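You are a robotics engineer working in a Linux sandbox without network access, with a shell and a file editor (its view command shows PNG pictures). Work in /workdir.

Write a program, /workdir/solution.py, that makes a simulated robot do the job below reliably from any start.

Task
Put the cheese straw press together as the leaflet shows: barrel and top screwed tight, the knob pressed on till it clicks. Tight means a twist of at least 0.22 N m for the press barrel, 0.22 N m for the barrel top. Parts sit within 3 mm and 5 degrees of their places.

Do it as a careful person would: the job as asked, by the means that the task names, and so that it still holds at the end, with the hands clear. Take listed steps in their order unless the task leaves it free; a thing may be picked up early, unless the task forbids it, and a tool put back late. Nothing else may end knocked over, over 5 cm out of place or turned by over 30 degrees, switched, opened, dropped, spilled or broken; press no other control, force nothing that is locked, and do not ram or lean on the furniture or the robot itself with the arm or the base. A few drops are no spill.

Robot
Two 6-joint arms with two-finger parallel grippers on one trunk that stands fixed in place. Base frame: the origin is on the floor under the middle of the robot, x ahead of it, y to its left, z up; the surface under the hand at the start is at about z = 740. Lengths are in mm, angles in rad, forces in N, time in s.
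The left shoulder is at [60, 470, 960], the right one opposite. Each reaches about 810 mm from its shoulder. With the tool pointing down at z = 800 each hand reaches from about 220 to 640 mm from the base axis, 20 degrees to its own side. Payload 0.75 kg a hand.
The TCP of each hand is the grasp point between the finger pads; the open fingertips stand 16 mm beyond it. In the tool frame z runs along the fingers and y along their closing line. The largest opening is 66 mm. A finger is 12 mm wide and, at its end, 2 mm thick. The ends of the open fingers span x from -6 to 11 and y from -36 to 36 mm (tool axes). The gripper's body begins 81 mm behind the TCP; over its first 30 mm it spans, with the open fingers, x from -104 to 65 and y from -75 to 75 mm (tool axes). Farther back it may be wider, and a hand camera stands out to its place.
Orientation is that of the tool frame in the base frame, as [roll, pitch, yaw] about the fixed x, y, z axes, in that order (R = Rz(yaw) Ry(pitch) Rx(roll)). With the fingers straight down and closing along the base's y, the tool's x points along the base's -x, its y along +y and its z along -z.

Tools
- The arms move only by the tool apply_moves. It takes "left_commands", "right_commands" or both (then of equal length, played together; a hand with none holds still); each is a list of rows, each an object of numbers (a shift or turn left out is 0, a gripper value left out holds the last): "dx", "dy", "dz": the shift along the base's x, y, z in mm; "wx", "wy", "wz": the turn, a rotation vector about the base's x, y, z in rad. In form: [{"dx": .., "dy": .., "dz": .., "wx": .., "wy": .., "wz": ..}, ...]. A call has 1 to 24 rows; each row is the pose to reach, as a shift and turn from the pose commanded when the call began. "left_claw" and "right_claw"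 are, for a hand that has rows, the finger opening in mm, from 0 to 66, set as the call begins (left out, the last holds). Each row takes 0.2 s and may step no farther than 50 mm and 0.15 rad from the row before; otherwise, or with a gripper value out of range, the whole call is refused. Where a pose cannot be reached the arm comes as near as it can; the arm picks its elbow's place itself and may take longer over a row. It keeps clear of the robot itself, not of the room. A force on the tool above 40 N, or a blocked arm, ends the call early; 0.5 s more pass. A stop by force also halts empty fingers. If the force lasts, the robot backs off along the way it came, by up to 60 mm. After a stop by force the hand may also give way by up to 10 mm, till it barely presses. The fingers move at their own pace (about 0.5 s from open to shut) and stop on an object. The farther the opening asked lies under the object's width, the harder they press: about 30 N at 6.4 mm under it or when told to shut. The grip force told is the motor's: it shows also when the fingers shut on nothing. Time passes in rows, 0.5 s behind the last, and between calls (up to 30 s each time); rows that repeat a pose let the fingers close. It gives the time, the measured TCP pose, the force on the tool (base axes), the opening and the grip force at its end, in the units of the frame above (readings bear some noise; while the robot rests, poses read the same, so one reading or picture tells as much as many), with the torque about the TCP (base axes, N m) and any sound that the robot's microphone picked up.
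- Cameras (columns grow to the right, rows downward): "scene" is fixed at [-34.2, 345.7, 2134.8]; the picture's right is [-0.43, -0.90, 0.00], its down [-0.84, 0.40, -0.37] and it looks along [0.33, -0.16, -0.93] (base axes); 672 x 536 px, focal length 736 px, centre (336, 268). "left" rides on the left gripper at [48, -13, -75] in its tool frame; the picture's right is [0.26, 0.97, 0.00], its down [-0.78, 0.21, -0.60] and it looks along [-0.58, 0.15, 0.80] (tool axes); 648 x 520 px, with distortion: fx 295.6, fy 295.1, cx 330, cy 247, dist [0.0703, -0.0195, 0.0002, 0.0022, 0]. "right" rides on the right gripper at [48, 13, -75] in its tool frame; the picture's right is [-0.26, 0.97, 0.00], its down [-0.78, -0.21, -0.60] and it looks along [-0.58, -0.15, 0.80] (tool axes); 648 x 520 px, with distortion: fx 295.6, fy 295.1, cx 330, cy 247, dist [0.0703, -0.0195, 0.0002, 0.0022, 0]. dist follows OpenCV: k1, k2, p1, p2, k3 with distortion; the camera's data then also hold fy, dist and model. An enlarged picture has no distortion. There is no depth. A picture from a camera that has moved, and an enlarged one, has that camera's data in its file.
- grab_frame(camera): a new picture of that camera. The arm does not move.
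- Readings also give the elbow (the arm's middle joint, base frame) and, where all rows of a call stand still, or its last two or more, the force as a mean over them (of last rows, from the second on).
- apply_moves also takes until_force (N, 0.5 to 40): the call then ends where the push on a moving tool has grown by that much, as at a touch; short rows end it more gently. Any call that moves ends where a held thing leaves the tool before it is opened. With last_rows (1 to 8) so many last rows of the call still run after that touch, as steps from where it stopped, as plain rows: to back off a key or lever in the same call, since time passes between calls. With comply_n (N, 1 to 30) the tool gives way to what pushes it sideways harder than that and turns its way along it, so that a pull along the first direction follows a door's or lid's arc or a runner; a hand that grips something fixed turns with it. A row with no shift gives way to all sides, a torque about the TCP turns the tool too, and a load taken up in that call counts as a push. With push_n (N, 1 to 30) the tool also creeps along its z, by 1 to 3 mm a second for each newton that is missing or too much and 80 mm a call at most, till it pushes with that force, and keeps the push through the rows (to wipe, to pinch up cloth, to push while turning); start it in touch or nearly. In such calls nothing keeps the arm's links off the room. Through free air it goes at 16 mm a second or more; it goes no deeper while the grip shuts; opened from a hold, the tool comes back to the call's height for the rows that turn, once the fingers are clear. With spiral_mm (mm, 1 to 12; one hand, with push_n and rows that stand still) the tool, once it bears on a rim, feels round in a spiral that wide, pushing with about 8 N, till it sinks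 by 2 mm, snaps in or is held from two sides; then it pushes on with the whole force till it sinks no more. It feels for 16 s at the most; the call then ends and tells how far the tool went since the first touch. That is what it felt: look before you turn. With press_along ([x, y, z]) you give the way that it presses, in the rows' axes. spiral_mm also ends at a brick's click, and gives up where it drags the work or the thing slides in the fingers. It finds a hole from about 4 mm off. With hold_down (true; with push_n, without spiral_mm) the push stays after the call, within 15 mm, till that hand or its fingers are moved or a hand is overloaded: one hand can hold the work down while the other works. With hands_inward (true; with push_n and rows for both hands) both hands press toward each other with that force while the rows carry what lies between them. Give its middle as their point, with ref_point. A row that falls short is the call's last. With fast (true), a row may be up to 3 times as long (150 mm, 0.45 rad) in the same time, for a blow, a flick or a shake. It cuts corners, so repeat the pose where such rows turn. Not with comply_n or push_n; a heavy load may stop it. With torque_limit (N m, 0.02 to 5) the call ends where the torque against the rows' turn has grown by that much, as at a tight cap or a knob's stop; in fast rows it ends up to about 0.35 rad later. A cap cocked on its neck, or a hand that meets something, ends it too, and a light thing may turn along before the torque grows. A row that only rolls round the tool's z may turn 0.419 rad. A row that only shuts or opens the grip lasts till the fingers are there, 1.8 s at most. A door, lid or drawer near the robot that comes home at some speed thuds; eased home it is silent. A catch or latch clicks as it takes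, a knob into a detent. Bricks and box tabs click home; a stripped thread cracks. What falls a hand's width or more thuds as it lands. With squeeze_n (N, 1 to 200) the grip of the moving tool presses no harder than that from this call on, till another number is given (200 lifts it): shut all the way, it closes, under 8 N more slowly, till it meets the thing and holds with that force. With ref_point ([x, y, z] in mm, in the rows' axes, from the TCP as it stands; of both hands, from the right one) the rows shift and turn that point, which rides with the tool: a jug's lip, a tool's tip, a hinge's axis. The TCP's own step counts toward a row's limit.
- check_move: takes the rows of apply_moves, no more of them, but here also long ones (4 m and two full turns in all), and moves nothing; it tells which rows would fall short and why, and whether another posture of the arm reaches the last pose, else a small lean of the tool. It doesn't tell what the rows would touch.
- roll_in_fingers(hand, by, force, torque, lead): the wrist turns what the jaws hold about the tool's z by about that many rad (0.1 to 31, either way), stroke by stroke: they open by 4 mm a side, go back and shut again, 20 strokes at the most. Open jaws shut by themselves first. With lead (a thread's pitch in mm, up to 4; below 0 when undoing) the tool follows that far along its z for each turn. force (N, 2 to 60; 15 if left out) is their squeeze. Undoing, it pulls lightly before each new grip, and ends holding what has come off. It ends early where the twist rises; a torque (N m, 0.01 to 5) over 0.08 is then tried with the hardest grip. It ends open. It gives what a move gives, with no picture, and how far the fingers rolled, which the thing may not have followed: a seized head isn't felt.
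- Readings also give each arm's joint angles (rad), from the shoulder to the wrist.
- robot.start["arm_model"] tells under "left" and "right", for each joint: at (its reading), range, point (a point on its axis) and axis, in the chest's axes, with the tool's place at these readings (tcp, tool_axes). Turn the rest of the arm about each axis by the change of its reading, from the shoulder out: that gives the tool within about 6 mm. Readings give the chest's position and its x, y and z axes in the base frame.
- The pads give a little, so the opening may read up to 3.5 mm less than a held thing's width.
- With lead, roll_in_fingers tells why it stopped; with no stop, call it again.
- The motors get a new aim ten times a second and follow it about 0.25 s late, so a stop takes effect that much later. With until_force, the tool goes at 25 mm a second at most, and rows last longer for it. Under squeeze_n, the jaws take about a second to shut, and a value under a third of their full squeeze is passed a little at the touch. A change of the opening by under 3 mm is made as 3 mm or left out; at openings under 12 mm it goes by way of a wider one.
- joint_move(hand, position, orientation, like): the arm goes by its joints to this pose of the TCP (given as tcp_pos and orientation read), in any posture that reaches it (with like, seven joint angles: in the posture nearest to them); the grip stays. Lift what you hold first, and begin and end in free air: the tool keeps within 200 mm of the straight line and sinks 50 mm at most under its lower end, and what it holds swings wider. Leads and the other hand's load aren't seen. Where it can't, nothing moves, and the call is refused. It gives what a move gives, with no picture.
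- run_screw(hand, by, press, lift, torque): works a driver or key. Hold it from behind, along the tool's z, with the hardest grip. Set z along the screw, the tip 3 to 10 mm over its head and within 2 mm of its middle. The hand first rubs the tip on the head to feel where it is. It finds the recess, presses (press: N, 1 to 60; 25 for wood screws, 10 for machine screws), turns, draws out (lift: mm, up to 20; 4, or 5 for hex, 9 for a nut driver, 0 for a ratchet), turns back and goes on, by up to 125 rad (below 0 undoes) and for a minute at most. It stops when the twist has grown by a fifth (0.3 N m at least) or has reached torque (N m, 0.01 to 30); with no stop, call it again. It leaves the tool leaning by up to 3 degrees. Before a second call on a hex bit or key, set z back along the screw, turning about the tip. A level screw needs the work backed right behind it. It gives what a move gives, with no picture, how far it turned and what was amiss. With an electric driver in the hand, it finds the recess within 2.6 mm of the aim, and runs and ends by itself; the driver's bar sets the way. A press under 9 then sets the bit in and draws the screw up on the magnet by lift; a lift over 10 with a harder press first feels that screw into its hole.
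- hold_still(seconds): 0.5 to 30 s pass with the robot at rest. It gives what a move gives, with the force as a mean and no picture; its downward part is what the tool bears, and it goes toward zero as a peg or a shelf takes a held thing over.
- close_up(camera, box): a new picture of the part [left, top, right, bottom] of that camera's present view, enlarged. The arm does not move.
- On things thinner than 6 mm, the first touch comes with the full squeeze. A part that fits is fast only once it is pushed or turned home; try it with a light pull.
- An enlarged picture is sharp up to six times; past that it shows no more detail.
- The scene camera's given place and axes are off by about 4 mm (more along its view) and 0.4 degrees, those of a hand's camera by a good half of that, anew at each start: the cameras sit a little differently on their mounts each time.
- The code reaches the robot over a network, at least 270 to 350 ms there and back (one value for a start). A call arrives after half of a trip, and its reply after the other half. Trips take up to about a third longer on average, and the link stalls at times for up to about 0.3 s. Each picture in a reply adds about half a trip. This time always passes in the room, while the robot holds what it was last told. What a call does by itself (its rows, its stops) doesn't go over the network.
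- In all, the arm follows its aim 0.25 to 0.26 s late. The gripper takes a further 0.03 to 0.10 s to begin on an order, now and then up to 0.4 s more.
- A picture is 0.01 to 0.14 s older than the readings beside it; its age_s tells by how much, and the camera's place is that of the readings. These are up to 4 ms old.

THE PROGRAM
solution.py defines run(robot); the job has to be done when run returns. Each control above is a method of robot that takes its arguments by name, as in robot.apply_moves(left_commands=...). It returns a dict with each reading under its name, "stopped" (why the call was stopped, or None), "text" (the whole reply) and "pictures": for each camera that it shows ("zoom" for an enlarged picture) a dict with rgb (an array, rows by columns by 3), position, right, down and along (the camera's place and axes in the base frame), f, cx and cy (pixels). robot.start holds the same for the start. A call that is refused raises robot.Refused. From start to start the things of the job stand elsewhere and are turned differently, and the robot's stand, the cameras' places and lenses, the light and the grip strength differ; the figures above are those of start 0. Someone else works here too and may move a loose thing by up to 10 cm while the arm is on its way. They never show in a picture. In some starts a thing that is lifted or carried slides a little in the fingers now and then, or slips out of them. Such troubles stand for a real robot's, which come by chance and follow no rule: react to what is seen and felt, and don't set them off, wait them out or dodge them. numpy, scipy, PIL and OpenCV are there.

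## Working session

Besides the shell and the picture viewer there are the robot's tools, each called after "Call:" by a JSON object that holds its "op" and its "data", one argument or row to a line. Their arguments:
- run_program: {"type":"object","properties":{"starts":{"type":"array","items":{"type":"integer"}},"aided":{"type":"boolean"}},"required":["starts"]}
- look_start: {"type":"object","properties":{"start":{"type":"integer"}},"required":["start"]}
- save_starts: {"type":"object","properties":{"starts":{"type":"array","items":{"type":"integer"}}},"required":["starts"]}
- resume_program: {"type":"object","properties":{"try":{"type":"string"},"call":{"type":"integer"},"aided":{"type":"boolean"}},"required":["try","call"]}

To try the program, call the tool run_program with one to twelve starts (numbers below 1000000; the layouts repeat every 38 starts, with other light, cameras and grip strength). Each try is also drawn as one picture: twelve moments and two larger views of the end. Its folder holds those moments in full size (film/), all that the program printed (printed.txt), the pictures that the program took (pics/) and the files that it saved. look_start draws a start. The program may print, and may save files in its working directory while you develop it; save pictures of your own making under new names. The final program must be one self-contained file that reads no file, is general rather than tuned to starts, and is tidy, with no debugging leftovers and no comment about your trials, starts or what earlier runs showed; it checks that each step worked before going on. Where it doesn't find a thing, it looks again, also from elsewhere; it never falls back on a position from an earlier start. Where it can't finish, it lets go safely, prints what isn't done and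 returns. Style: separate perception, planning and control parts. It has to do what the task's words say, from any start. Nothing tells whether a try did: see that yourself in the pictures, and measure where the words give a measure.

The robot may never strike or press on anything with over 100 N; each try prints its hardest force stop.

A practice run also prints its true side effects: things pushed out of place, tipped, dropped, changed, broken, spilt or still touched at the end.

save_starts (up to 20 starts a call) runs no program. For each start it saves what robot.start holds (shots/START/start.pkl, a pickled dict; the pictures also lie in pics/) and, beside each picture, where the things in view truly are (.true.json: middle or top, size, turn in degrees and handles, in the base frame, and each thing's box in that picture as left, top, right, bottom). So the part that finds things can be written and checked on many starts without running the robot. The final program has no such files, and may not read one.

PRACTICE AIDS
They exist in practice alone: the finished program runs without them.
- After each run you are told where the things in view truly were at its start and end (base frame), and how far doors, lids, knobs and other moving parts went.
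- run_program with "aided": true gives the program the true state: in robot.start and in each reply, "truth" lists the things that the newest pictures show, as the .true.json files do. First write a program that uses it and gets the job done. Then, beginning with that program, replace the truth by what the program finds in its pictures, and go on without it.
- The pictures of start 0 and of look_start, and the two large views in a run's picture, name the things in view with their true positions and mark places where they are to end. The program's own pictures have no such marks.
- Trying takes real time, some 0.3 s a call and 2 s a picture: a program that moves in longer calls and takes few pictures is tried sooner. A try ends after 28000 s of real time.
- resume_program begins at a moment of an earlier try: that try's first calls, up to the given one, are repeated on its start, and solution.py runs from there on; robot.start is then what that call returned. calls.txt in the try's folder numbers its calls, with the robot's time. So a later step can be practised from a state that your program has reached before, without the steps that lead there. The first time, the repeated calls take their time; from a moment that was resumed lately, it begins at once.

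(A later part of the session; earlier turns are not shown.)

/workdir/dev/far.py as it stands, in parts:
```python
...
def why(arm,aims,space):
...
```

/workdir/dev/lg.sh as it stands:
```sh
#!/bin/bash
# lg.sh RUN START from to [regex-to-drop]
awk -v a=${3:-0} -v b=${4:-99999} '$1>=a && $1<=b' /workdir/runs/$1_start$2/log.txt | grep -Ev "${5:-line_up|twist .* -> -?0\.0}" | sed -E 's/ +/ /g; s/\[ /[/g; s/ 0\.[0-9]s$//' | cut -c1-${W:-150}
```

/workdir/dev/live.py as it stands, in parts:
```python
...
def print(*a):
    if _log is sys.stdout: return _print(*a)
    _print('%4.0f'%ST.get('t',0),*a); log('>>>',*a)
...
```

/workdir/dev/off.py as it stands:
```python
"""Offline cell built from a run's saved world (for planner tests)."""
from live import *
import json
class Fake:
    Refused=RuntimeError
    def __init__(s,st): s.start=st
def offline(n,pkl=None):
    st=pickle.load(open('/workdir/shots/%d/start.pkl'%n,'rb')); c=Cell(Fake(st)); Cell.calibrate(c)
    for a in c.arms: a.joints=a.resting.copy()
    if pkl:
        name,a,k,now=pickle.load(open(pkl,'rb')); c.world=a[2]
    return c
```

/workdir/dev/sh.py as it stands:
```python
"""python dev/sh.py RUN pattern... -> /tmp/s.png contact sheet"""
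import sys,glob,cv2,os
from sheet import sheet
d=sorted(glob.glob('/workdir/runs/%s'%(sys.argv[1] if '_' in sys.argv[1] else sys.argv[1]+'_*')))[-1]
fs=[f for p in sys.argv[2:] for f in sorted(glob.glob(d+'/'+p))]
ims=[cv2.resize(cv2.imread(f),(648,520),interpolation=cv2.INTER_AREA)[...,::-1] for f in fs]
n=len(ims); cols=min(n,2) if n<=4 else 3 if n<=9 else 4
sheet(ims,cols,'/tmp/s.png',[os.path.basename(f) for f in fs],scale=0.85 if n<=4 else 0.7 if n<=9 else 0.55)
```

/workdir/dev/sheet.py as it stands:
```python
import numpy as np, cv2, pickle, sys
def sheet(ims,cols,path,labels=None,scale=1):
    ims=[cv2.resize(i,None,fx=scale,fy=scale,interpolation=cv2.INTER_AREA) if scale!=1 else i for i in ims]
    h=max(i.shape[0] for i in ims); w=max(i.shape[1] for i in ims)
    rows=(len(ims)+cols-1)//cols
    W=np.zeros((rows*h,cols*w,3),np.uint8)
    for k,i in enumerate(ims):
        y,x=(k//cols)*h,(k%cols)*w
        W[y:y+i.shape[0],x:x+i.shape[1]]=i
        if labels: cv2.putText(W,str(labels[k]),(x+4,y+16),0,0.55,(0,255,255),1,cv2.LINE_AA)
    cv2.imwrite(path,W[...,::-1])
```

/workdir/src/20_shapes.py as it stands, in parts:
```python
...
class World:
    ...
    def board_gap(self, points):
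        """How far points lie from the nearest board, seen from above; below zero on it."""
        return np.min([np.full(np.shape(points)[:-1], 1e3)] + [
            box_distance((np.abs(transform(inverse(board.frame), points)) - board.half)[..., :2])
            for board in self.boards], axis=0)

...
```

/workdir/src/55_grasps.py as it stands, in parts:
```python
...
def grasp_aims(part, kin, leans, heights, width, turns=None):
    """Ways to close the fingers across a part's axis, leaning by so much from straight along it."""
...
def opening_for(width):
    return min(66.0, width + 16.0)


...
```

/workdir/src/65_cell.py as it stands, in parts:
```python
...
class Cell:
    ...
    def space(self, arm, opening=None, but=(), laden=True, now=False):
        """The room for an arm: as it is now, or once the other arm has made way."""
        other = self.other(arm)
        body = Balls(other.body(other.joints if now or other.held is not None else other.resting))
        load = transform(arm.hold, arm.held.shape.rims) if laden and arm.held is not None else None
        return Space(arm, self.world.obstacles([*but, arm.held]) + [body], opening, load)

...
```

Call:
{"op": "run_program", "data": {
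  "starts": [10,11,16,17,18,19,44,45],
  "aided": true
}}

```text
start 10: the program ran to its end; ended at 479 s after 221 calls; force stops 0; side effects: none; picture: runs/030_start10/film.png
truly, at the start (base frame, mm): press foot ring middle [475.0, 160.0, 758.0], turned -104.0 degrees; star die middle [604.0, 199.0, 746.0], turned -48.0 degrees; plunger middle [701.0, -83.0, 753.0], turned -110.0 degrees; finger yoke middle [471.0, 621.0, 754.0], turned -76.0 degrees; stop collar middle [327.0, 121.0, 749.0], turned 138.0 degrees; press barrel middle [597.0, 564.0, 805.0], turned -107.0 degrees; barrel top middle [485.0, -208.0, 758.0], turned -151.0 degrees; palm knob middle [530.0, -124.0, 765.0], turned -123.0 degrees; maple board middle [431.0, -87.0, 745.0], turned -97.0 degrees
truly, at the end (base frame, mm): press foot ring middle [464.0, 171.0, 758.0], turned 151.0 degrees; star die middle [464.0, 172.0, 759.0], turned -163.0 degrees; plunger middle [701.0, -83.0, 753.0], turned -110.0 degrees; finger yoke middle [471.0, 621.0, 754.0], turned -76.0 degrees; stop collar middle [327.0, 121.0, 749.0], turned 138.0 degrees; press barrel middle [464.0, 171.0, 820.0], turned 95.0 degrees; barrel top middle [485.0, -208.0, 758.0], turned -151.0 degrees; palm knob middle [394.0, 79.0, 755.0], turned -99.0 degrees; maple board middle [451.0, 492.0, 745.0], turned -91.0 degrees
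  66 The ring is in place.
 119 The die is in place.
 310 The barrel is tight at 0.42 N m.
 313 The barrel is in place.
 382 Trouble with the plunger: there is no way to get at the plunger.
 403 Trouble with the plunger: there is no way to get at the plunger.
 416 Trouble with the plunger: there is no way to get at the plunger.
 429 Trouble with the plunger: there is no way to get at the plunger.
 442 Trouble with the plunger: there is no way to get at the plunger.
 454 Trouble with the plunger: there is no way to get at the plunger.
 467 Trouble with the plunger: there is no way to get at the plunger.
 467 Stopping: the plunger could not be put on.  Not done: plunger, yoke, top, collar, knob.
 479 cpu 35 calls 221

start 11: the program ran to its end; ended at 1041 s after 475 calls; force stops 0; side effects: none; picture: runs/030_start11/film.png
truly, at the start (base frame, mm): press foot ring middle [496.0, 71.0, 758.0], turned -120.0 degrees; star die middle [406.0, 197.0, 751.0], turned -127.0 degrees; plunger middle [714.0, -249.0, 753.0], turned 85.0 degrees; finger yoke middle [338.0, 302.0, 755.0], turned -31.0 degrees; stop collar middle [347.0, -129.0, 759.0], turned 137.0 degrees; press barrel middle [642.0, 350.0, 766.0], turned -92.0 degrees; barrel top middle [431.0, -46.0, 755.0], turned 12.0 degrees; palm knob middle [416.0, -321.0, 755.0], turned 165.0 degrees; maple board middle [447.0, -187.0, 745.0], turned -96.0 degrees
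truly, at the end (base frame, mm): press foot ring middle [384.0, 75.0, 758.0], turned -175.0 degrees; star die middle [383.0, 74.0, 759.0], turned 138.0 degrees; plunger middle [383.0, 74.0, 837.0], turned 174.0 degrees; finger yoke middle [384.0, 75.0, 858.0], turned -46.0 degrees; stop collar middle [384.0, 75.0, 889.0], turned -151.0 degrees; press barrel middle [384.0, 75.0, 820.0], turned 55.0 degrees; barrel top middle [384.0, 75.0, 871.0], turned 80.0 degrees; palm knob middle [383.0, 74.0, 923.0], turned -171.0 degrees; maple board middle [427.0, 349.0, 745.0], turned -81.0 degrees
  93 The ring is in place.
 130 The die is in place.
 399 The barrel is tight at 0.39 N m.
 402 The barrel is in place.
 540 The plunger is in place.
 577 The yoke is in place.
 824 The top is tight at 0.49 N m.
 839 The top is in place.
 930 The collar is in place.
1035 The knob is in place.
1035 The press is put together.
1041 cpu 34 calls 475

start 16: the program ran to its end; ended at 1048 s after 487 calls; force stops 0; side effects: none; picture: runs/030_start16/film.png
truly, at the start (base frame, mm): press foot ring middle [426.0, 109.0, 758.0], turned -91.0 degrees; star die middle [517.0, 214.0, 746.0], turned -31.0 degrees; plunger middle [466.0, -213.0, 832.0], turned -64.0 degrees; finger yoke middle [395.0, 554.0, 753.0], turned -11.0 degrees; stop collar middle [593.0, -258.0, 752.0], turned -88.0 degrees; press barrel middle [595.0, 289.0, 766.0], turned 87.0 degrees; barrel top middle [360.0, 32.0, 748.0], turned 176.0 degrees; palm knob middle [307.0, -91.0, 765.0], turned -145.0 degrees; maple board middle [420.0, -169.0, 745.0], turned -90.0 degrees
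truly, at the end (base frame, mm): press foot ring middle [368.0, 151.0, 758.0], turned -160.0 degrees; finger yoke middle [368.0, 151.0, 858.0], turned -30.0 degrees; stop collar middle [368.0, 151.0, 889.0], turned -74.0 degrees; press barrel middle [368.0, 151.0, 820.0], turned 8.0 degrees; barrel top middle [368.0, 151.0, 871.0], turned 170.0 degrees; palm knob middle [368.0, 151.0, 923.0], turned -122.0 degrees; maple board middle [365.0, 423.0, 745.0], turned -93.0 degrees
  62 The ring is in place.
  81 Trouble with the die: the press is not where it stood.
 174 The die is in place.
 416 The barrel is tight at 0.33 N m.
 418 The barrel is in place.
 499 The plunger does not go in; trying again.
 527 The plunger is in place.
 544 Trouble with the yoke: the left hand was stopped: stopped in row 5 (left hand): the held thing left the tool; the commanded pose is now the measured one.
 598 The yoke is in place.
 795 The top is tight at 0.65 N m.
 810 The top is in place.
 854 Trouble with the collar: the right hand was stopped: stopped in row 18 (right hand): the held thing left the tool; the commanded pose is now the measured one.
 953 The collar is in place.
1043 The knob is in place.
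1043 The press is put together.
1048 cpu 45 calls 487

start 17: the program ran to its end; ended at 756 s after 348 calls; force stops 0; side effects: none; picture: runs/030_start17/film.png
truly, at the start (base frame, mm): press foot ring middle [421.0, 280.0, 758.0], turned -57.0 degrees; star die middle [329.0, 642.0, 756.0], turned -86.0 degrees; plunger middle [289.0, -54.0, 832.0], turned -13.0 degrees; finger yoke middle [519.0, 518.0, 755.0], turned -134.0 degrees; stop collar middle [536.0, 124.0, 754.0], turned -114.0 degrees; press barrel middle [460.0, 739.0, 805.0], turned -74.0 degrees; barrel top middle [531.0, 358.0, 748.0], turned -1.0 degrees; palm knob middle [360.0, 120.0, 765.0], turned 108.0 degrees; maple board middle [439.0, 6.0, 745.0], turned -102.0 degrees; maple board middle [427.0, 626.0, 745.0], turned -80.0 degrees; leaflet middle [755.0, 318.0, 873.0], turned -86.0 degrees
truly, at the end (base frame, mm): press foot ring middle [310.0, 228.0, 758.0], turned 175.0 degrees; finger yoke middle [310.0, 228.0, 858.0], turned 147.0 degrees; stop collar middle [310.0, 228.0, 889.0], turned 126.0 degrees; press barrel middle [310.0, 228.0, 820.0], turned 89.0 degrees; barrel top middle [310.0, 228.0, 871.0], turned -108.0 degrees; palm knob middle [310.0, 228.0, 923.0], turned 113.0 degrees; maple board middle [427.0, 626.0, 745.0], turned -80.0 degrees
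  86 The ring is in place.
 123 The die is in place.
 324 The barrel is tight at 0.36 N m.
 327 The barrel is in place.
 402 The plunger is in place.
 444 The yoke is in place.
 649 The top is tight at 0.34 N m.
 663 The top is in place.
 706 The collar is in place.
 751 The knob is in place.
 751 The press is put together.
 756 cpu 29 calls 348

start 18: the program ran to its end; ended at 832 s after 385 calls; force stops 0; side effects: none; picture: runs/030_start18/film.png
truly, at the start (base frame, mm): press foot ring middle [441.0, 119.0, 758.0], turned -63.0 degrees; star die middle [464.0, 335.0, 756.0], turned 0.0 degrees; plunger middle [607.0, -55.0, 832.0], turned -32.0 degrees; finger yoke middle [412.0, 488.0, 755.0], turned 13.0 degrees; stop collar middle [569.0, 78.0, 749.0], turned -10.0 degrees; press barrel middle [598.0, 227.0, 795.0], turned -42.0 degrees; barrel top middle [349.0, 72.0, 748.0], turned -19.0 degrees; palm knob middle [518.0, -238.0, 765.0], turned -122.0 degrees; maple board middle [451.0, -139.0, 745.0], turned -96.0 degrees; maple board middle [421.0, 428.0, 745.0], turned -90.0 degrees; leaflet middle [770.0, 162.0, 873.0], turned -84.0 degrees
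truly, at the end (base frame, mm): press foot ring middle [427.0, 126.0, 758.0], turned -178.0 degrees; star die middle [427.0, 126.0, 759.0], turned -133.0 degrees; plunger middle [428.0, 126.0, 837.0], turned -5.0 degrees; finger yoke middle [427.0, 126.0, 858.0], turned -59.0 degrees; stop collar middle [428.0, 126.0, 889.0], turned -14.0 degrees; press barrel middle [427.0, 126.0, 820.0], turned -178.0 degrees; barrel top middle [427.0, 126.0, 871.0], turned -15.0 degrees; palm knob middle [428.0, 126.0, 923.0], turned -65.0 degrees; maple board middle [421.0, 428.0, 745.0], turned -90.0 degrees
  61 The ring is in place.
  96 The die is in place.
 309 The barrel is tight at 0.39 N m.
 311 The barrel is in place.
 410 The plunger is in place.
 449 The yoke is in place.
 651 The top is tight at 0.42 N m.
 665 The top is in place.
 734 The collar is in place.
 826 The knob is in place.
 826 The press is put together.
 832 cpu 28 calls 385

start 19: the program ran to its end; ended at 923 s after 411 calls; force stops 0; side effects: none; picture: runs/030_start19/film.png
truly, at the start (base frame, mm): press foot ring middle [416.0, 160.0, 758.0], turned -77.0 degrees; star die middle [354.0, 323.0, 746.0], turned 108.0 degrees; plunger middle [550.0, -108.0, 832.0], turned 76.0 degrees; finger yoke middle [479.0, 412.0, 755.0], turned -49.0 degrees; stop collar middle [404.0, -216.0, 759.0], turned 21.0 degrees; press barrel middle [575.0, 267.0, 795.0], turned 109.0 degrees; barrel top middle [307.0, 117.0, 748.0], turned -118.0 degrees; palm knob middle [341.0, -153.0, 765.0], turned -19.0 degrees; maple board middle [438.0, -99.0, 745.0], turned -92.0 degrees
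truly, at the end (base frame, mm): press foot ring middle [406.0, 165.0, 758.0], turned 166.0 degrees; star die middle [406.0, 165.0, 759.0], turned -22.0 degrees; plunger middle [406.0, 165.0, 837.0], turned 83.0 degrees; finger yoke middle [406.0, 165.0, 858.0], turned -22.0 degrees; stop collar middle [406.0, 165.0, 889.0], turned 68.0 degrees; press barrel middle [406.0, 165.0, 820.0], turned -41.0 degrees; barrel top middle [406.0, 165.0, 871.0], turned -73.0 degrees; palm knob middle [406.0, 165.0, 923.0], turned 23.0 degrees; maple board middle [357.0, 499.0, 745.0], turned -92.0 degrees
  64 The ring is in place.
  98 The die is in place.
 114 Trouble with the barrel: the left hand was stopped: stopped in row 6 (left hand): the held thing left the tool; the commanded pose is now the measured one.
 340 The barrel is tight at 0.39 N m.
 343 The barrel is in place.
 443 The plunger is in place.
 485 The yoke is in place.
 712 The top is tight at 0.72 N m.
 728 The top is in place.
 820 The collar is in place.
 918 The knob is in place.
 918 The press is put together.
 922 cpu 30 calls 411

start 44: the program ran to its end; ended at 916 s after 431 calls; force stops 0; side effects: none; picture: runs/030_start44/film.png
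truly, at the start (base frame, mm): press foot ring middle [496.0, 293.0, 758.0], turned -104.0 degrees; star die middle [440.0, 498.0, 756.0], turned 133.0 degrees; plunger middle [490.0, 191.0, 822.0], turned -107.0 degrees; finger yoke middle [321.0, 659.0, 755.0], turned 7.0 degrees; stop collar middle [534.0, 86.0, 759.0], turned 91.0 degrees; press barrel middle [328.0, 396.0, 795.0], turned -73.0 degrees; barrel top middle [532.0, -36.0, 758.0], turned 45.0 degrees; palm knob middle [385.0, 224.0, 755.0], turned -39.0 degrees; maple board middle [437.0, -9.0, 745.0], turned -90.0 degrees; maple board middle [410.0, 591.0, 745.0], turned -92.0 degrees
truly, at the end (base frame, mm): press foot ring middle [312.0, 152.0, 758.0], turned 74.0 degrees; star die middle [312.0, 152.0, 759.0], turned -90.0 degrees; plunger middle [312.0, 152.0, 837.0], turned -176.0 degrees; finger yoke middle [312.0, 152.0, 858.0], turned -79.0 degrees; stop collar middle [312.0, 152.0, 889.0], turned 80.0 degrees; press barrel middle [312.0, 152.0, 820.0], turned 92.0 degrees; barrel top middle [312.0, 152.0, 871.0], turned -26.0 degrees; palm knob middle [312.0, 152.0, 923.0], turned -84.0 degrees; maple board middle [410.0, 591.0, 745.0], turned -92.0 degrees
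 220 The ring is in place.
 250 The die is in place.
 431 The barrel is tight at 0.40 N m.
 433 The barrel is in place.
 470 The plunger is in place.
 505 The yoke is in place.
 794 The top is tight at 0.53 N m.
 810 The top is in place.
 863 The collar is in place.
 911 The knob is in place.
 911 The press is put together.
 916 cpu 30 calls 431

start 45: the program ran to its end; ended at 1055 s after 466 calls; force stops 0; side effects: none; picture: runs/030_start45/film.png
truly, at the start (base frame, mm): press foot ring middle [513.0, 159.0, 758.0], turned -95.0 degrees; star die middle [440.0, 332.0, 746.0], turned 9.0 degrees; plunger middle [616.0, -89.0, 832.0], turned 97.0 degrees; finger yoke middle [541.0, 462.0, 755.0], turned 19.0 degrees; stop collar middle [338.0, -143.0, 759.0], turned 7.0 degrees; press barrel middle [426.0, 637.0, 805.0], turned 30.0 degrees; barrel top middle [615.0, -236.0, 756.0], turned -51.0 degrees; palm knob middle [660.0, 59.0, 755.0], turned -64.0 degrees; maple board middle [478.0, -113.0, 745.0], turned -88.0 degrees
truly, at the end (base frame, mm): press foot ring middle [419.0, 163.0, 758.0], turned 156.0 degrees; star die middle [420.0, 163.0, 759.0], turned -115.0 degrees; plunger middle [420.0, 163.0, 837.0], turned 134.0 degrees; finger yoke middle [420.0, 162.0, 858.0], turned -47.0 degrees; stop collar middle [419.0, 163.0, 889.0], turned -39.0 degrees; press barrel middle [419.0, 163.0, 820.0], turned -146.0 degrees; barrel top middle [419.0, 163.0, 871.0], turned -66.0 degrees; palm knob middle [420.0, 163.0, 923.0], turned -54.0 degrees; maple board middle [526.0, 525.0, 745.0], turned -90.0 degrees
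 246 The ring is in place.
 275 The die is in place.
 464 The barrel is tight at 0.33 N m.
 466 The barrel is in place.
 564 The plunger is in place.
 597 The yoke is in place.
 850 The top is tight at 0.36 N m.
 863 The top is in place.
 965 The collar is in place.
1050 The knob is in place.
1050 The press is put together.
1055 cpu 40 calls 466
```

```bash
cd /workdir && dev/lg.sh 030 10 313 405 | head -40; for s in 16 19 17 44; do echo == $s; grep -E "twist|grip left|tight" runs/030_start$s/log.txt | grep -B4 -A0 "top is tight" | sed -E 's/ +/ /g' | cut -c1-130;  grep "grip left" runs/030_start$s/log.txt | tail -1; done
```

```text
 313 #145 fit_upright ring 0.37/0.32 [465.6 169.1 738.9] err [1.6 -1.9 -1.1] tilt 0.0/0
 313 #145 fit_upright barrel 0.63/0.63 [465.8 168.9 762.9] err [1.9 -2.1 -2.1] tilt 0.0/0
 313 #145 fit_upright barrel 0.32/0.32 [465.1 170.2 771.2] err [1.2 -0.8 6.2] tilt 0.1/0
 313 #145 fit_on_axis barrel 0.60/0.60 [465.6 168.7 761.7] err [1.7 -2.3 -3.3] tilt 0.1/0
 313 #145 >>> The barrel is in place.
 313 #145 plan_fitting_grasp plunger None
 313 #145 plan_moving_grasp plunger None
 313 #145 plan_moving_grasp plunger None
 313 #145 plan_any_grasp plunger right 7.4 [2. 35. 3.1] [0.5 0.9 1.3 0.6 0.3 -2.6]
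 327 #149 refit plunger 0.66/0.66 [627.2 -55.9 760.1] err [1.4 -5.2 1.9] tilt 93.7/96
 327 #149 plan_any_grasp plunger None
 327 #149 plan_any_grasp plunger None
 327 #149 look_closely
 333 #151 refit plunger 0.65/0.65 [625.7 -58.8 762.4] err [1.8 -1.9 -0.6] tilt 96.9/96
 333 #151 plan_fitting_grasp plunger None
 333 #151 plan_moving_grasp plunger None
 333 #151 plan_moving_grasp plunger None
 333 #151 plan_any_grasp plunger right 6.1 [2. 35. 3.1] [0.5 0.9 1.3 0.7 0.3 -2.7]
 340 #153 refit plunger 0.66/0.66 [627.3 -56.2 760.1] err [1.5 -5.5 1.8] tilt 93.7/96
 340 #153 plan_any_grasp plunger None
 340 #153 plan_any_grasp plunger None
 340 #153 shift_aside
 340 #153 plan_moving_grasp knob right 1.3 [0.3 22. 0. ] [0.6 0.7 1.3 0. 0.9 -0.1]
 347 #155 refit knob 0.80/0.80 [531.6 -126.1 749.7] err [1.7 -2. -0.3] tilt 0.6/0
 347 #155 plan_moving_grasp knob right 0.9 [0.3 22. 0. ] [0.6 0.7 1.3 -0. 0.9 -0. ]
 350 #157 still knob True 0.79 [0.1 0.4 0. ]
 353 #158 advance right z 781 [0.1 0.7 -0.2] [] F [-4.9 -3.5 1.5] Mz -0.03 op 55.9
 355 #159 grip right True 38.5 39.8 N 33.1
 357 #160 stand
 357 #161 fit_held knob 0.72/0.72 [531.7 -126.2 794.6] err [1.8 -2.2 -0.4] tilt 0.3/0
 357 #161 hold right [-0.6 0.7 21.1] lean 16.8
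 360 #163 fit_held knob 0.72/0.72 [396.1 76.7 781.4] err [2.1 -2.3 -0.6] tilt 0.2/0
 360 #163 hold right [-0.3 0.7 23. ] lean 16.6
 367 #166 advance right z 771 [0.4 0.6 1.2] [1.5] F [0.9 1.1 7.5] Mz -0.03 op 38.5
 369 #167 advance right z 771 [0.6 0.8 1.3] [4.] F [-4.5 -6.1 4.3] Mz -0.03 op 38.5
 372 #169 plan_fitting_grasp plunger None
 372 #169 plan_moving_grasp plunger None
 372 #169 plan_moving_grasp plunger None
 372 #169 plan_any_grasp plunger None
 372 #169 look_closely
== 16
 781 #369 grip left True 57.2 58.0 N 32.8
 784 #370 twist 0.7 push 5 -> 0.04 [-0.1 0.1 -0.5] F [ 1.5 -1.9 4.2] Mz 0.04 op 57.2
 786 #371 twist 1.4 push 5 -> 0.04 [-0.2 0.2 -0.9] F [ 2.6 -3.1 8.4] Mz 0.04 op 57.2
 791 #374 twist 2.2 push 5 -> 0.65 [-0.4 0.4 -0.9] F [-1.7 0.3 0.2] Mz 0.61 op 56.4
 795 #377 >>> The top is tight at 0.65 N m.
1006 #466   grip left True 38.4 39.8 N 32.9
== 19
 698 #307 grip left True 57.2 58.0 N 33.0
 700 #308 twist 0.7 push 5 -> 0.04 [ 0.1 -0.1 -0.2] F [ 3.4 -2.6 5.2] Mz 0.04 op 57.2
 703 #309 twist 1.4 push 5 -> 0.04 [-0. 0.2 -0.4] F [-0.5 -1. 2.6] Mz 0.04 op 57.2
 708 #312 twist 2.2 push 5 -> 0.72 [-0.5 0.3 -1.1] F [-0.6 -1.4 3.9] Mz 0.68 op 56.4
 712 #315 >>> The top is tight at 0.72 N m.
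 878 #389   grip left True 38.4 39.8 N 33.3
== 17
 635 #287 twist 0.7 push 5 -> 0.05 [ 0.3 0.4 -0.2] F [1.1 0.2 0.2] Mz 0.05 op 56.4
 637 #288 twist 1.4 push 5 -> 0.06 [ 0.5 0.4 -0.4] F [ 2. -1.5 0.1] Mz 0.06 op 56.4
 640 #289 twist 2.2 push 5 -> 0.04 [-0.1 0.3 -1.1] F [ 1.4 -2.6 0.8] Mz 0.04 op 56.4
 645 #292 twist 2.9 push 5 -> 0.34 [-2. 2.1 -2.1] F [-1.4 0. 11.1] Mz 0.15 op 56.7
 649 #295 >>> The top is tight at 0.34 N m.
 718 #328   grip left True 38.5 39.8 N 33.1
== 44
 771 #353 grip left True 56.8 58.0 N 26.1
 774 #354 twist 0.7 push 5 -> 0.02 [5.6 5.3 0.1] F [5.1 3. 3.4] Mz 0.02 op 53.1
 784 #360 grip left True 56.6 58.0 N 26.6
 790 #363 twist 0.7 push 5 -> 0.53 [-3.2 -3.8 0.3] F [ 0.8 -6.6 3.4] Mz 0.50 op 56.6
 794 #366 >>> The top is tight at 0.53 N m.
 875 #410   grip left True 38.6 39.8 N 25.3
```

```bash
cd /workdir && dev/lg.sh 030 16 440 600 "line_up|find |plan_|still"; echo; dev/lg.sh 030 16 825 880 "line_up|plan_|still"; echo;  dev/lg.sh 030 19 98 140 "line_up|plan_|still"
```

```text
 440 #215 stand
 440 #216 fit_held plunger 0.77/0.77 [467.7 -218.3 795.5] err [3. -4. -0.5] tilt 0.3/0
 440 #216 hold right [0.1 0.5 129. ] lean 0.2
 445 #218 fit_held plunger 0.80/0.80 [284.9 13.2 782.1] err [4.7 -3.5 0.1] tilt 0.2/0
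 445 #218 hold right [0.3 0.5 128.8] lean 0.3
 449 #220 advance right z 877 [0.4 0.3 1.3] [1.5] F [1. 1.8 11.1] Mz -0.03 op 8.6
 451 #221 advance right z 877 [0.8 1.4 1.3] [4.] F [0.7 0.8 13.3] Mz 0.03 op 8.6
 467 #227 refit plunger 0.80/0.80 [283.8 14.3 739.1] err [3.8 -3.6 -0.9] tilt 0.1/0
 473 #230 advance left z 878 [-1.2 0.3 -1.3] [] F [0.3 -0.1 1.9] Mz 0.03 op 25.7
 474 #231 grip left True 8.6 10.0 N 32.9
 480 #234 fit_held plunger 0.79/0.79 [420.2 191.3 895.1] err [4.9 -3.8 -0.9] tilt 0.3/0
 480 #234 hold left [-0.6 0.6 128.1] lean 0.1
 480 #235 fit_upright barrel 0.67/0.67 [373.3 143.9 761.8] err [5.3 -4. -3.2] tilt 0.1/0
 488 #238 advance left z 1002 [-0.2 -0.1 1. ] [] F [0.2 -0.3 1.8] Mz 0.01 op 8.6
 490 #239 advance left z 972 [-0.3 -0.2 1.3] [] F [0.1 -0.2 1.4] Mz -0.04 op 8.6
 493 #240 advance left z 942 [0.2 -0.5 0.3] [] F [0.5 -0.1 1.6] Mz 0.04 op 8.6
 495 #241 advance left z 912 [-0.1 -0.6 0.8] [] F [0.1 -0.7 1.4] Mz -0.01 op 8.6
 497 #242 advance left z 891 [1.4 -2.1 3.5] [2.] F [0.2 -0.3 15.7] Mz 0.00 op 8.6
 499 #243 advance left z 891 [2. -2.8 3.9] [6.5] F [0.9 -1.2 17.8] Mz -0.01 op 8.6
 499 #243 >>> The plunger does not go in; trying again.
 504 #246 fit_held plunger 0.78/0.78 [417. 191.3 890.8] err [4.5 -4.1 -0.2] tilt 1.4/2
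 504 #246 hold left [-0.3 0.6 129.7] lean 1.3
 504 #247 fit_upright barrel 0.67/0.67 [373. 143.7 761.8] err [5. -4.3 -3.2] tilt 0.1/0
 512 #250 advance left z 1004 [-0.1 -0.3 0.6] [] F [0. 0. 2.1] Mz 0.04 op 8.6
 514 #251 advance left z 974 [0.3 -0.4 0.5] [] F [0.1 -0.3 1.7] Mz -0.01 op 8.6
 517 #252 advance left z 944 [0.1 -0.4 0.8] [] F [0.1 -1. 1.7] Mz -0.03 op 8.6
 519 #253 advance left z 914 [0.3 -0.1 0.2] [] F [0.1 -0.6 1.6] Mz -0.02 op 8.6
 521 #254 advance left z 893 [1.1 -1. 1.6] [2.] F [0. -0.7 12.1] Mz 0.00 op 8.6
 527 #258 fit_upright barrel 0.61/0.61 [373.4 143.8 762.3] err [5.4 -4.1 -2.7] tilt 0.1/0
 527 #258 fit_upright barrel 0.62/0.62 [373.4 143.8 762.3] err [5.4 -4.1 -2.7] tilt 0.1/0
 527 #258 fit_on_axis plunger 0.79/0.44 [373.3 144.1 754.7] err [5.3 -3.8 -0.3] tilt 0.1/0
 527 #258 >>> The plunger is in place.
 532 #260 refit yoke 0.44/0.44 [401.9 551.2 750.7] err [6.9 -2.3 2.6] tilt 6.0/16
 538 #263 advance left z 769 [-0.2 0.4 1.6] [] F [1.1 0.6 1.7] Mz -0.03 op 65.8
 540 #264 advance left z 769 [0.9 0.4 -1.6] [2.7] F [-0.4 0.3 1.7] Mz -0.06 op 65.8
 541 #265 grip left True 59.3 59.8 N 33.0
 544 #266 !! [] stopped in row 5 (left hand): the held thing left the tool; the comman [399.3, 557.1, 813.3] [206.3, -657.2, 1079.5]
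 544 #266 >>> Trouble with the yoke: the left hand was stopped: stopped in row 5 (left hand): the held thing left the tool; the commanded pose is now 
 544 #266 recover
 553 #271 fit_upright barrel 0.63/0.63 [373.4 144. 762.4] err [5.5 -4. -2.6] tilt 0.0/0
 553 #271 fit_upright barrel 0.53/0.53 [372.6 145.3 763.3] err [4.6 -2.7 -1.7] tilt 0.1/0
 553 #271 fit_on_axis yoke 0.25/0.25 [376. 141.3 835.5] err [-18. -422.8 89.5] tilt 0.9/13
 562 #275 refit yoke 0.61/0.61 [401.5 558.8 745. ] err [7.6 -4.1 -1.1] tilt 11.7/13
 574 #281 advance left z 763 [0.9 0.8 -0. ] [] F [0.9 0.9 2.1] Mz -0.05 op 65.9
 576 #282 grip left True 58.8 59.8 N 32.9
 582 #285 fit_held yoke 0.68/0.68 [395.5 203.6 936.8] err [5.5 -3.4 -1.2] tilt 0.3/0
 582 #285 hold left [-0.9 -0.4 9.3] lean 0.4
 582 #286 fit_upright barrel 0.63/0.63 [373.2 144.4 762.8] err [5.2 -3.5 -2.2] tilt 0.1/0
 590 #289 advance left z 884 [-0.2 0.3 0.2] [] F [1.1 -1.5 2. ] Mz 0.00 op 58.8
 592 #290 advance left z 870 [0.2 -0.1 -0.4] [2.] F [0.5 -1.7 11.7] Mz 0.02 op 58.8
 598 #294 fit_upright barrel 0.44/0.44 [372.3 145.2 763.9] err [4.3 -2.8 -1.1] tilt 0.1/0
 598 #294 fit_upright barrel 0.56/0.56 [372.4 145.2 764. ] err [4.3 -2.8 -1. ] tilt 0.1/0
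 598 #294 fit_on_axis yoke 0.64/0.64 [373.5 144.7 851.7] err [5.4 -4.4 -1.3] tilt 1.3/0
 598 #294 >>> The yoke is in place.

 828 #387 refit collar 0.72/0.72 [604.4 -262. 751.8] err [2.4 -4.3 -0.2] tilt 90.1/90
 844 #393 advance right z 759 [-0.3 -0.6 -0. ] [] F [-4.6 -1.9 1.9] Mz -0.04 op 41.8
 846 #394 grip right True 24.8 26.0 N 33.0
 848 #395 stand
 848 #396 fit_held collar 0.76/0.76 [603.6 -262.5 798.5] err [2.6 -4.8 -1.5] tilt 90.0/90
 848 #396 hold right [-0.9 -0.6 13.7] lean 63.2
 854 #397 !! [] stopped in row 18 (right hand): the held thing left the tool; the comm [207.7, 542.9, 1016.7] [434.2, -225.5, 899.4]
 854 #397 >>> Trouble with the collar: the right hand was stopped: stopped in row 18 (right hand): the held thing left the tool; the commanded pose is
 854 #397 recover
 870 #404 fit_upright top 0.78/0.78 [372.9 147.3 861.8] err [4.9 -3.7 -0.7] tilt 0.0/0
 870 #404 fit_upright top 0.80/0.80 [372.9 147.3 861.8] err [4.9 -3.7 -0.7] tilt 0.0/0
 870 #404 fit_on_axis collar 0.08/0.04 [370.5 147.8 878. ] err [-81.6 383.8 128. ] tilt 0.4/180
 880 #407 find ['collar'] collar 0.65 [456. -239. 761.] 20;

 98 #46 fit_upright ring 0.47/0.42 [418.8 159.7 738.7] err [1.8 0.7 -1.3] tilt 0.0/0
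 98 #46 fit_upright ring 0.64/0.64 [418.9 159.7 738.8] err [1.9 0.7 -1.2] tilt 0.0/0
 98 #46 >>> The die is in place.
 102 #48 refit barrel 0.71/0.71 [577.9 267.4 738.6] err [2.9 0.5 -1.4] tilt 0.0/0
 110 #52 advance left z 848 [-0.4 -0.2 -1.8] [] F [1.7 -0.7 1.8] Mz -0.05 op 63.8
 112 #53 grip left True 47.2 48.2 N 33.0
 114 #54 !! [] stopped in row 6 (left hand): the held thing left the tool; the comman [578.4, 267.3, 888.1] [207.5, -655.3, 1082.0]
 114 #54 >>> Trouble with the barrel: the left hand was stopped: stopped in row 6 (left hand): the held thing left the tool; the commanded pose is now
 114 #54 recover
 124 #60 fit_upright ring 0.62/0.62 [419. 159.2 738.6] err [2. 0.2 -1.4] tilt 0.0/0
 124 #60 fit_upright barrel 0.13/0.13 [416.5 169.6 764.1] err [-157.6 -99.4 24.1] tilt 0.1/0
 124 #60 fit_upright barrel 0.13/0.13 [415.4 169.1 773.1] err [-158.6 -99.9 33.1] tilt 0.0/0
 124 #60 fit_on_axis barrel 0.20/0.20 [417.4 159.5 774.5] err [-157.2 -108.6 34.5] tilt 1.2/0
 128 #62 find ['barrel'] barrel 0.65 [577. 269. 794.] 1;
 131 #64 refit barrel 0.71/0.71 [576.8 269.4 738.5] err [2.8 0.5 -1.5] tilt 0.0/0
 138 #67 advance left z 847 [-0.5 0.9 -0.2] [] F [1.5 -0.9 1.6] Mz -0.02 op 64.2
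 139 #68 grip left True 46.7 48.2 N 32.7
```

```bash
cd /workdir && cat > dev/t.py <<'E'
from far import *
c=offline(10,'runs/030_start10/fits/153_refit_plunger.pkl'); part=c.world.parts['plunger']
print(part.frame[:3,3],part.frame[:3,2]*100,[ (b.frame[:2,3],math.degrees(math.atan2(b.frame[1,0],b.frame[0,0]))) for b in c.world.boards], c.world.board_gap(part.frame[:3,3]))
for arm in c.arms:
  for hs,w in (((35.,60.),10.),((6.,),40.2)):
    r,ok=why(arm,list(grasp_aims(part,arm.kin,ANY_LEANS,hs,w)),c.space(arm,opening_for(w)))
    print(arm.hand,hs,dict(r),[(round(a.cost,1),np.round(a.notes['kind'],1)) for a,j in ok][:6])
E
python dev/t.py; python dev/sh.py 030_start10 'f149*' 'f151*'; grep -h "twist" runs/030_start*/log.txt | grep "push 5" | awk '{for(i=1;i<=NF;i++) if($i=="->") v=$(i+1); if(v>0.09||p>0.09) printf "%s:%s ", $4, v; p=v}'; echo; grep -h "twist" runs/030_start*/log.txt | grep -v "push 5" | awk '{for(i=1;i<=NF;i++) if($i=="->") v=$(i+1); if(v>0.12) printf "%s:%s ", $4, v; else if(p>0.12) printf "| "; p=v}'
```

```text
[625.7 -58.8 762.4] [ 94.  -31.9 -12.1] [(array([432., -88.]), 82.5), (array([452., 488.]), 88.5)] 38.25195699537733
left (35.0, 60.0) {'reach': 476} []
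left (6.0,) {'reach': 238} []
right (35.0, 60.0) {'reach': 471, 'ok': 1, 'hit knob': 4, 'hit 5': 2} [(np.float64(4.6), array([ 2. , 35. ,  3.1]))]
right (6.0,) {'reach': 220, 'hit 0': 8, 'hit 5': 6, 'ok': 3, 'hit knob': 5} [(np.float64(4.3), array([2.2, 6. , 0. ])), (np.float64(4.3), array([2.2, 6. , 3.1])), (np.float64(4.3), array([2.4, 6. , 0. ]))]
2.2:0.49 0.7:0.04 0.7:0.10 1.4:0.08 2.9:0.10 3.6:0.02 2.2:0.65 0.7:0.02 2.9:0.34 0.7:-0.02 4.3:0.12 5.0:0.05 2.9:0.42 0.7:0.05 2.2:0.72 0.7:0.06 4.3:0.10 5.0:0.05 2.9:0.26 3.1:0.20 0.7:0.29 0.7:0.02 0.7:0.53 0.7:0.01 0.7:0.10 1.4:0.04 2.9:0.36 
2.9:0.17 3.1:0.42 | 2.9:0.19 3.1:0.32 3.4:0.39 | 2.2:0.20 2.4:0.33 | 2.9:0.24 3.1:0.36 | 2.9:0.17 3.1:0.39 | 2.9:0.20 3.1:0.20 3.4:0.39 | 2.9:0.19 3.1:0.40 | 2.9:0.17 3.1:0.33 
```

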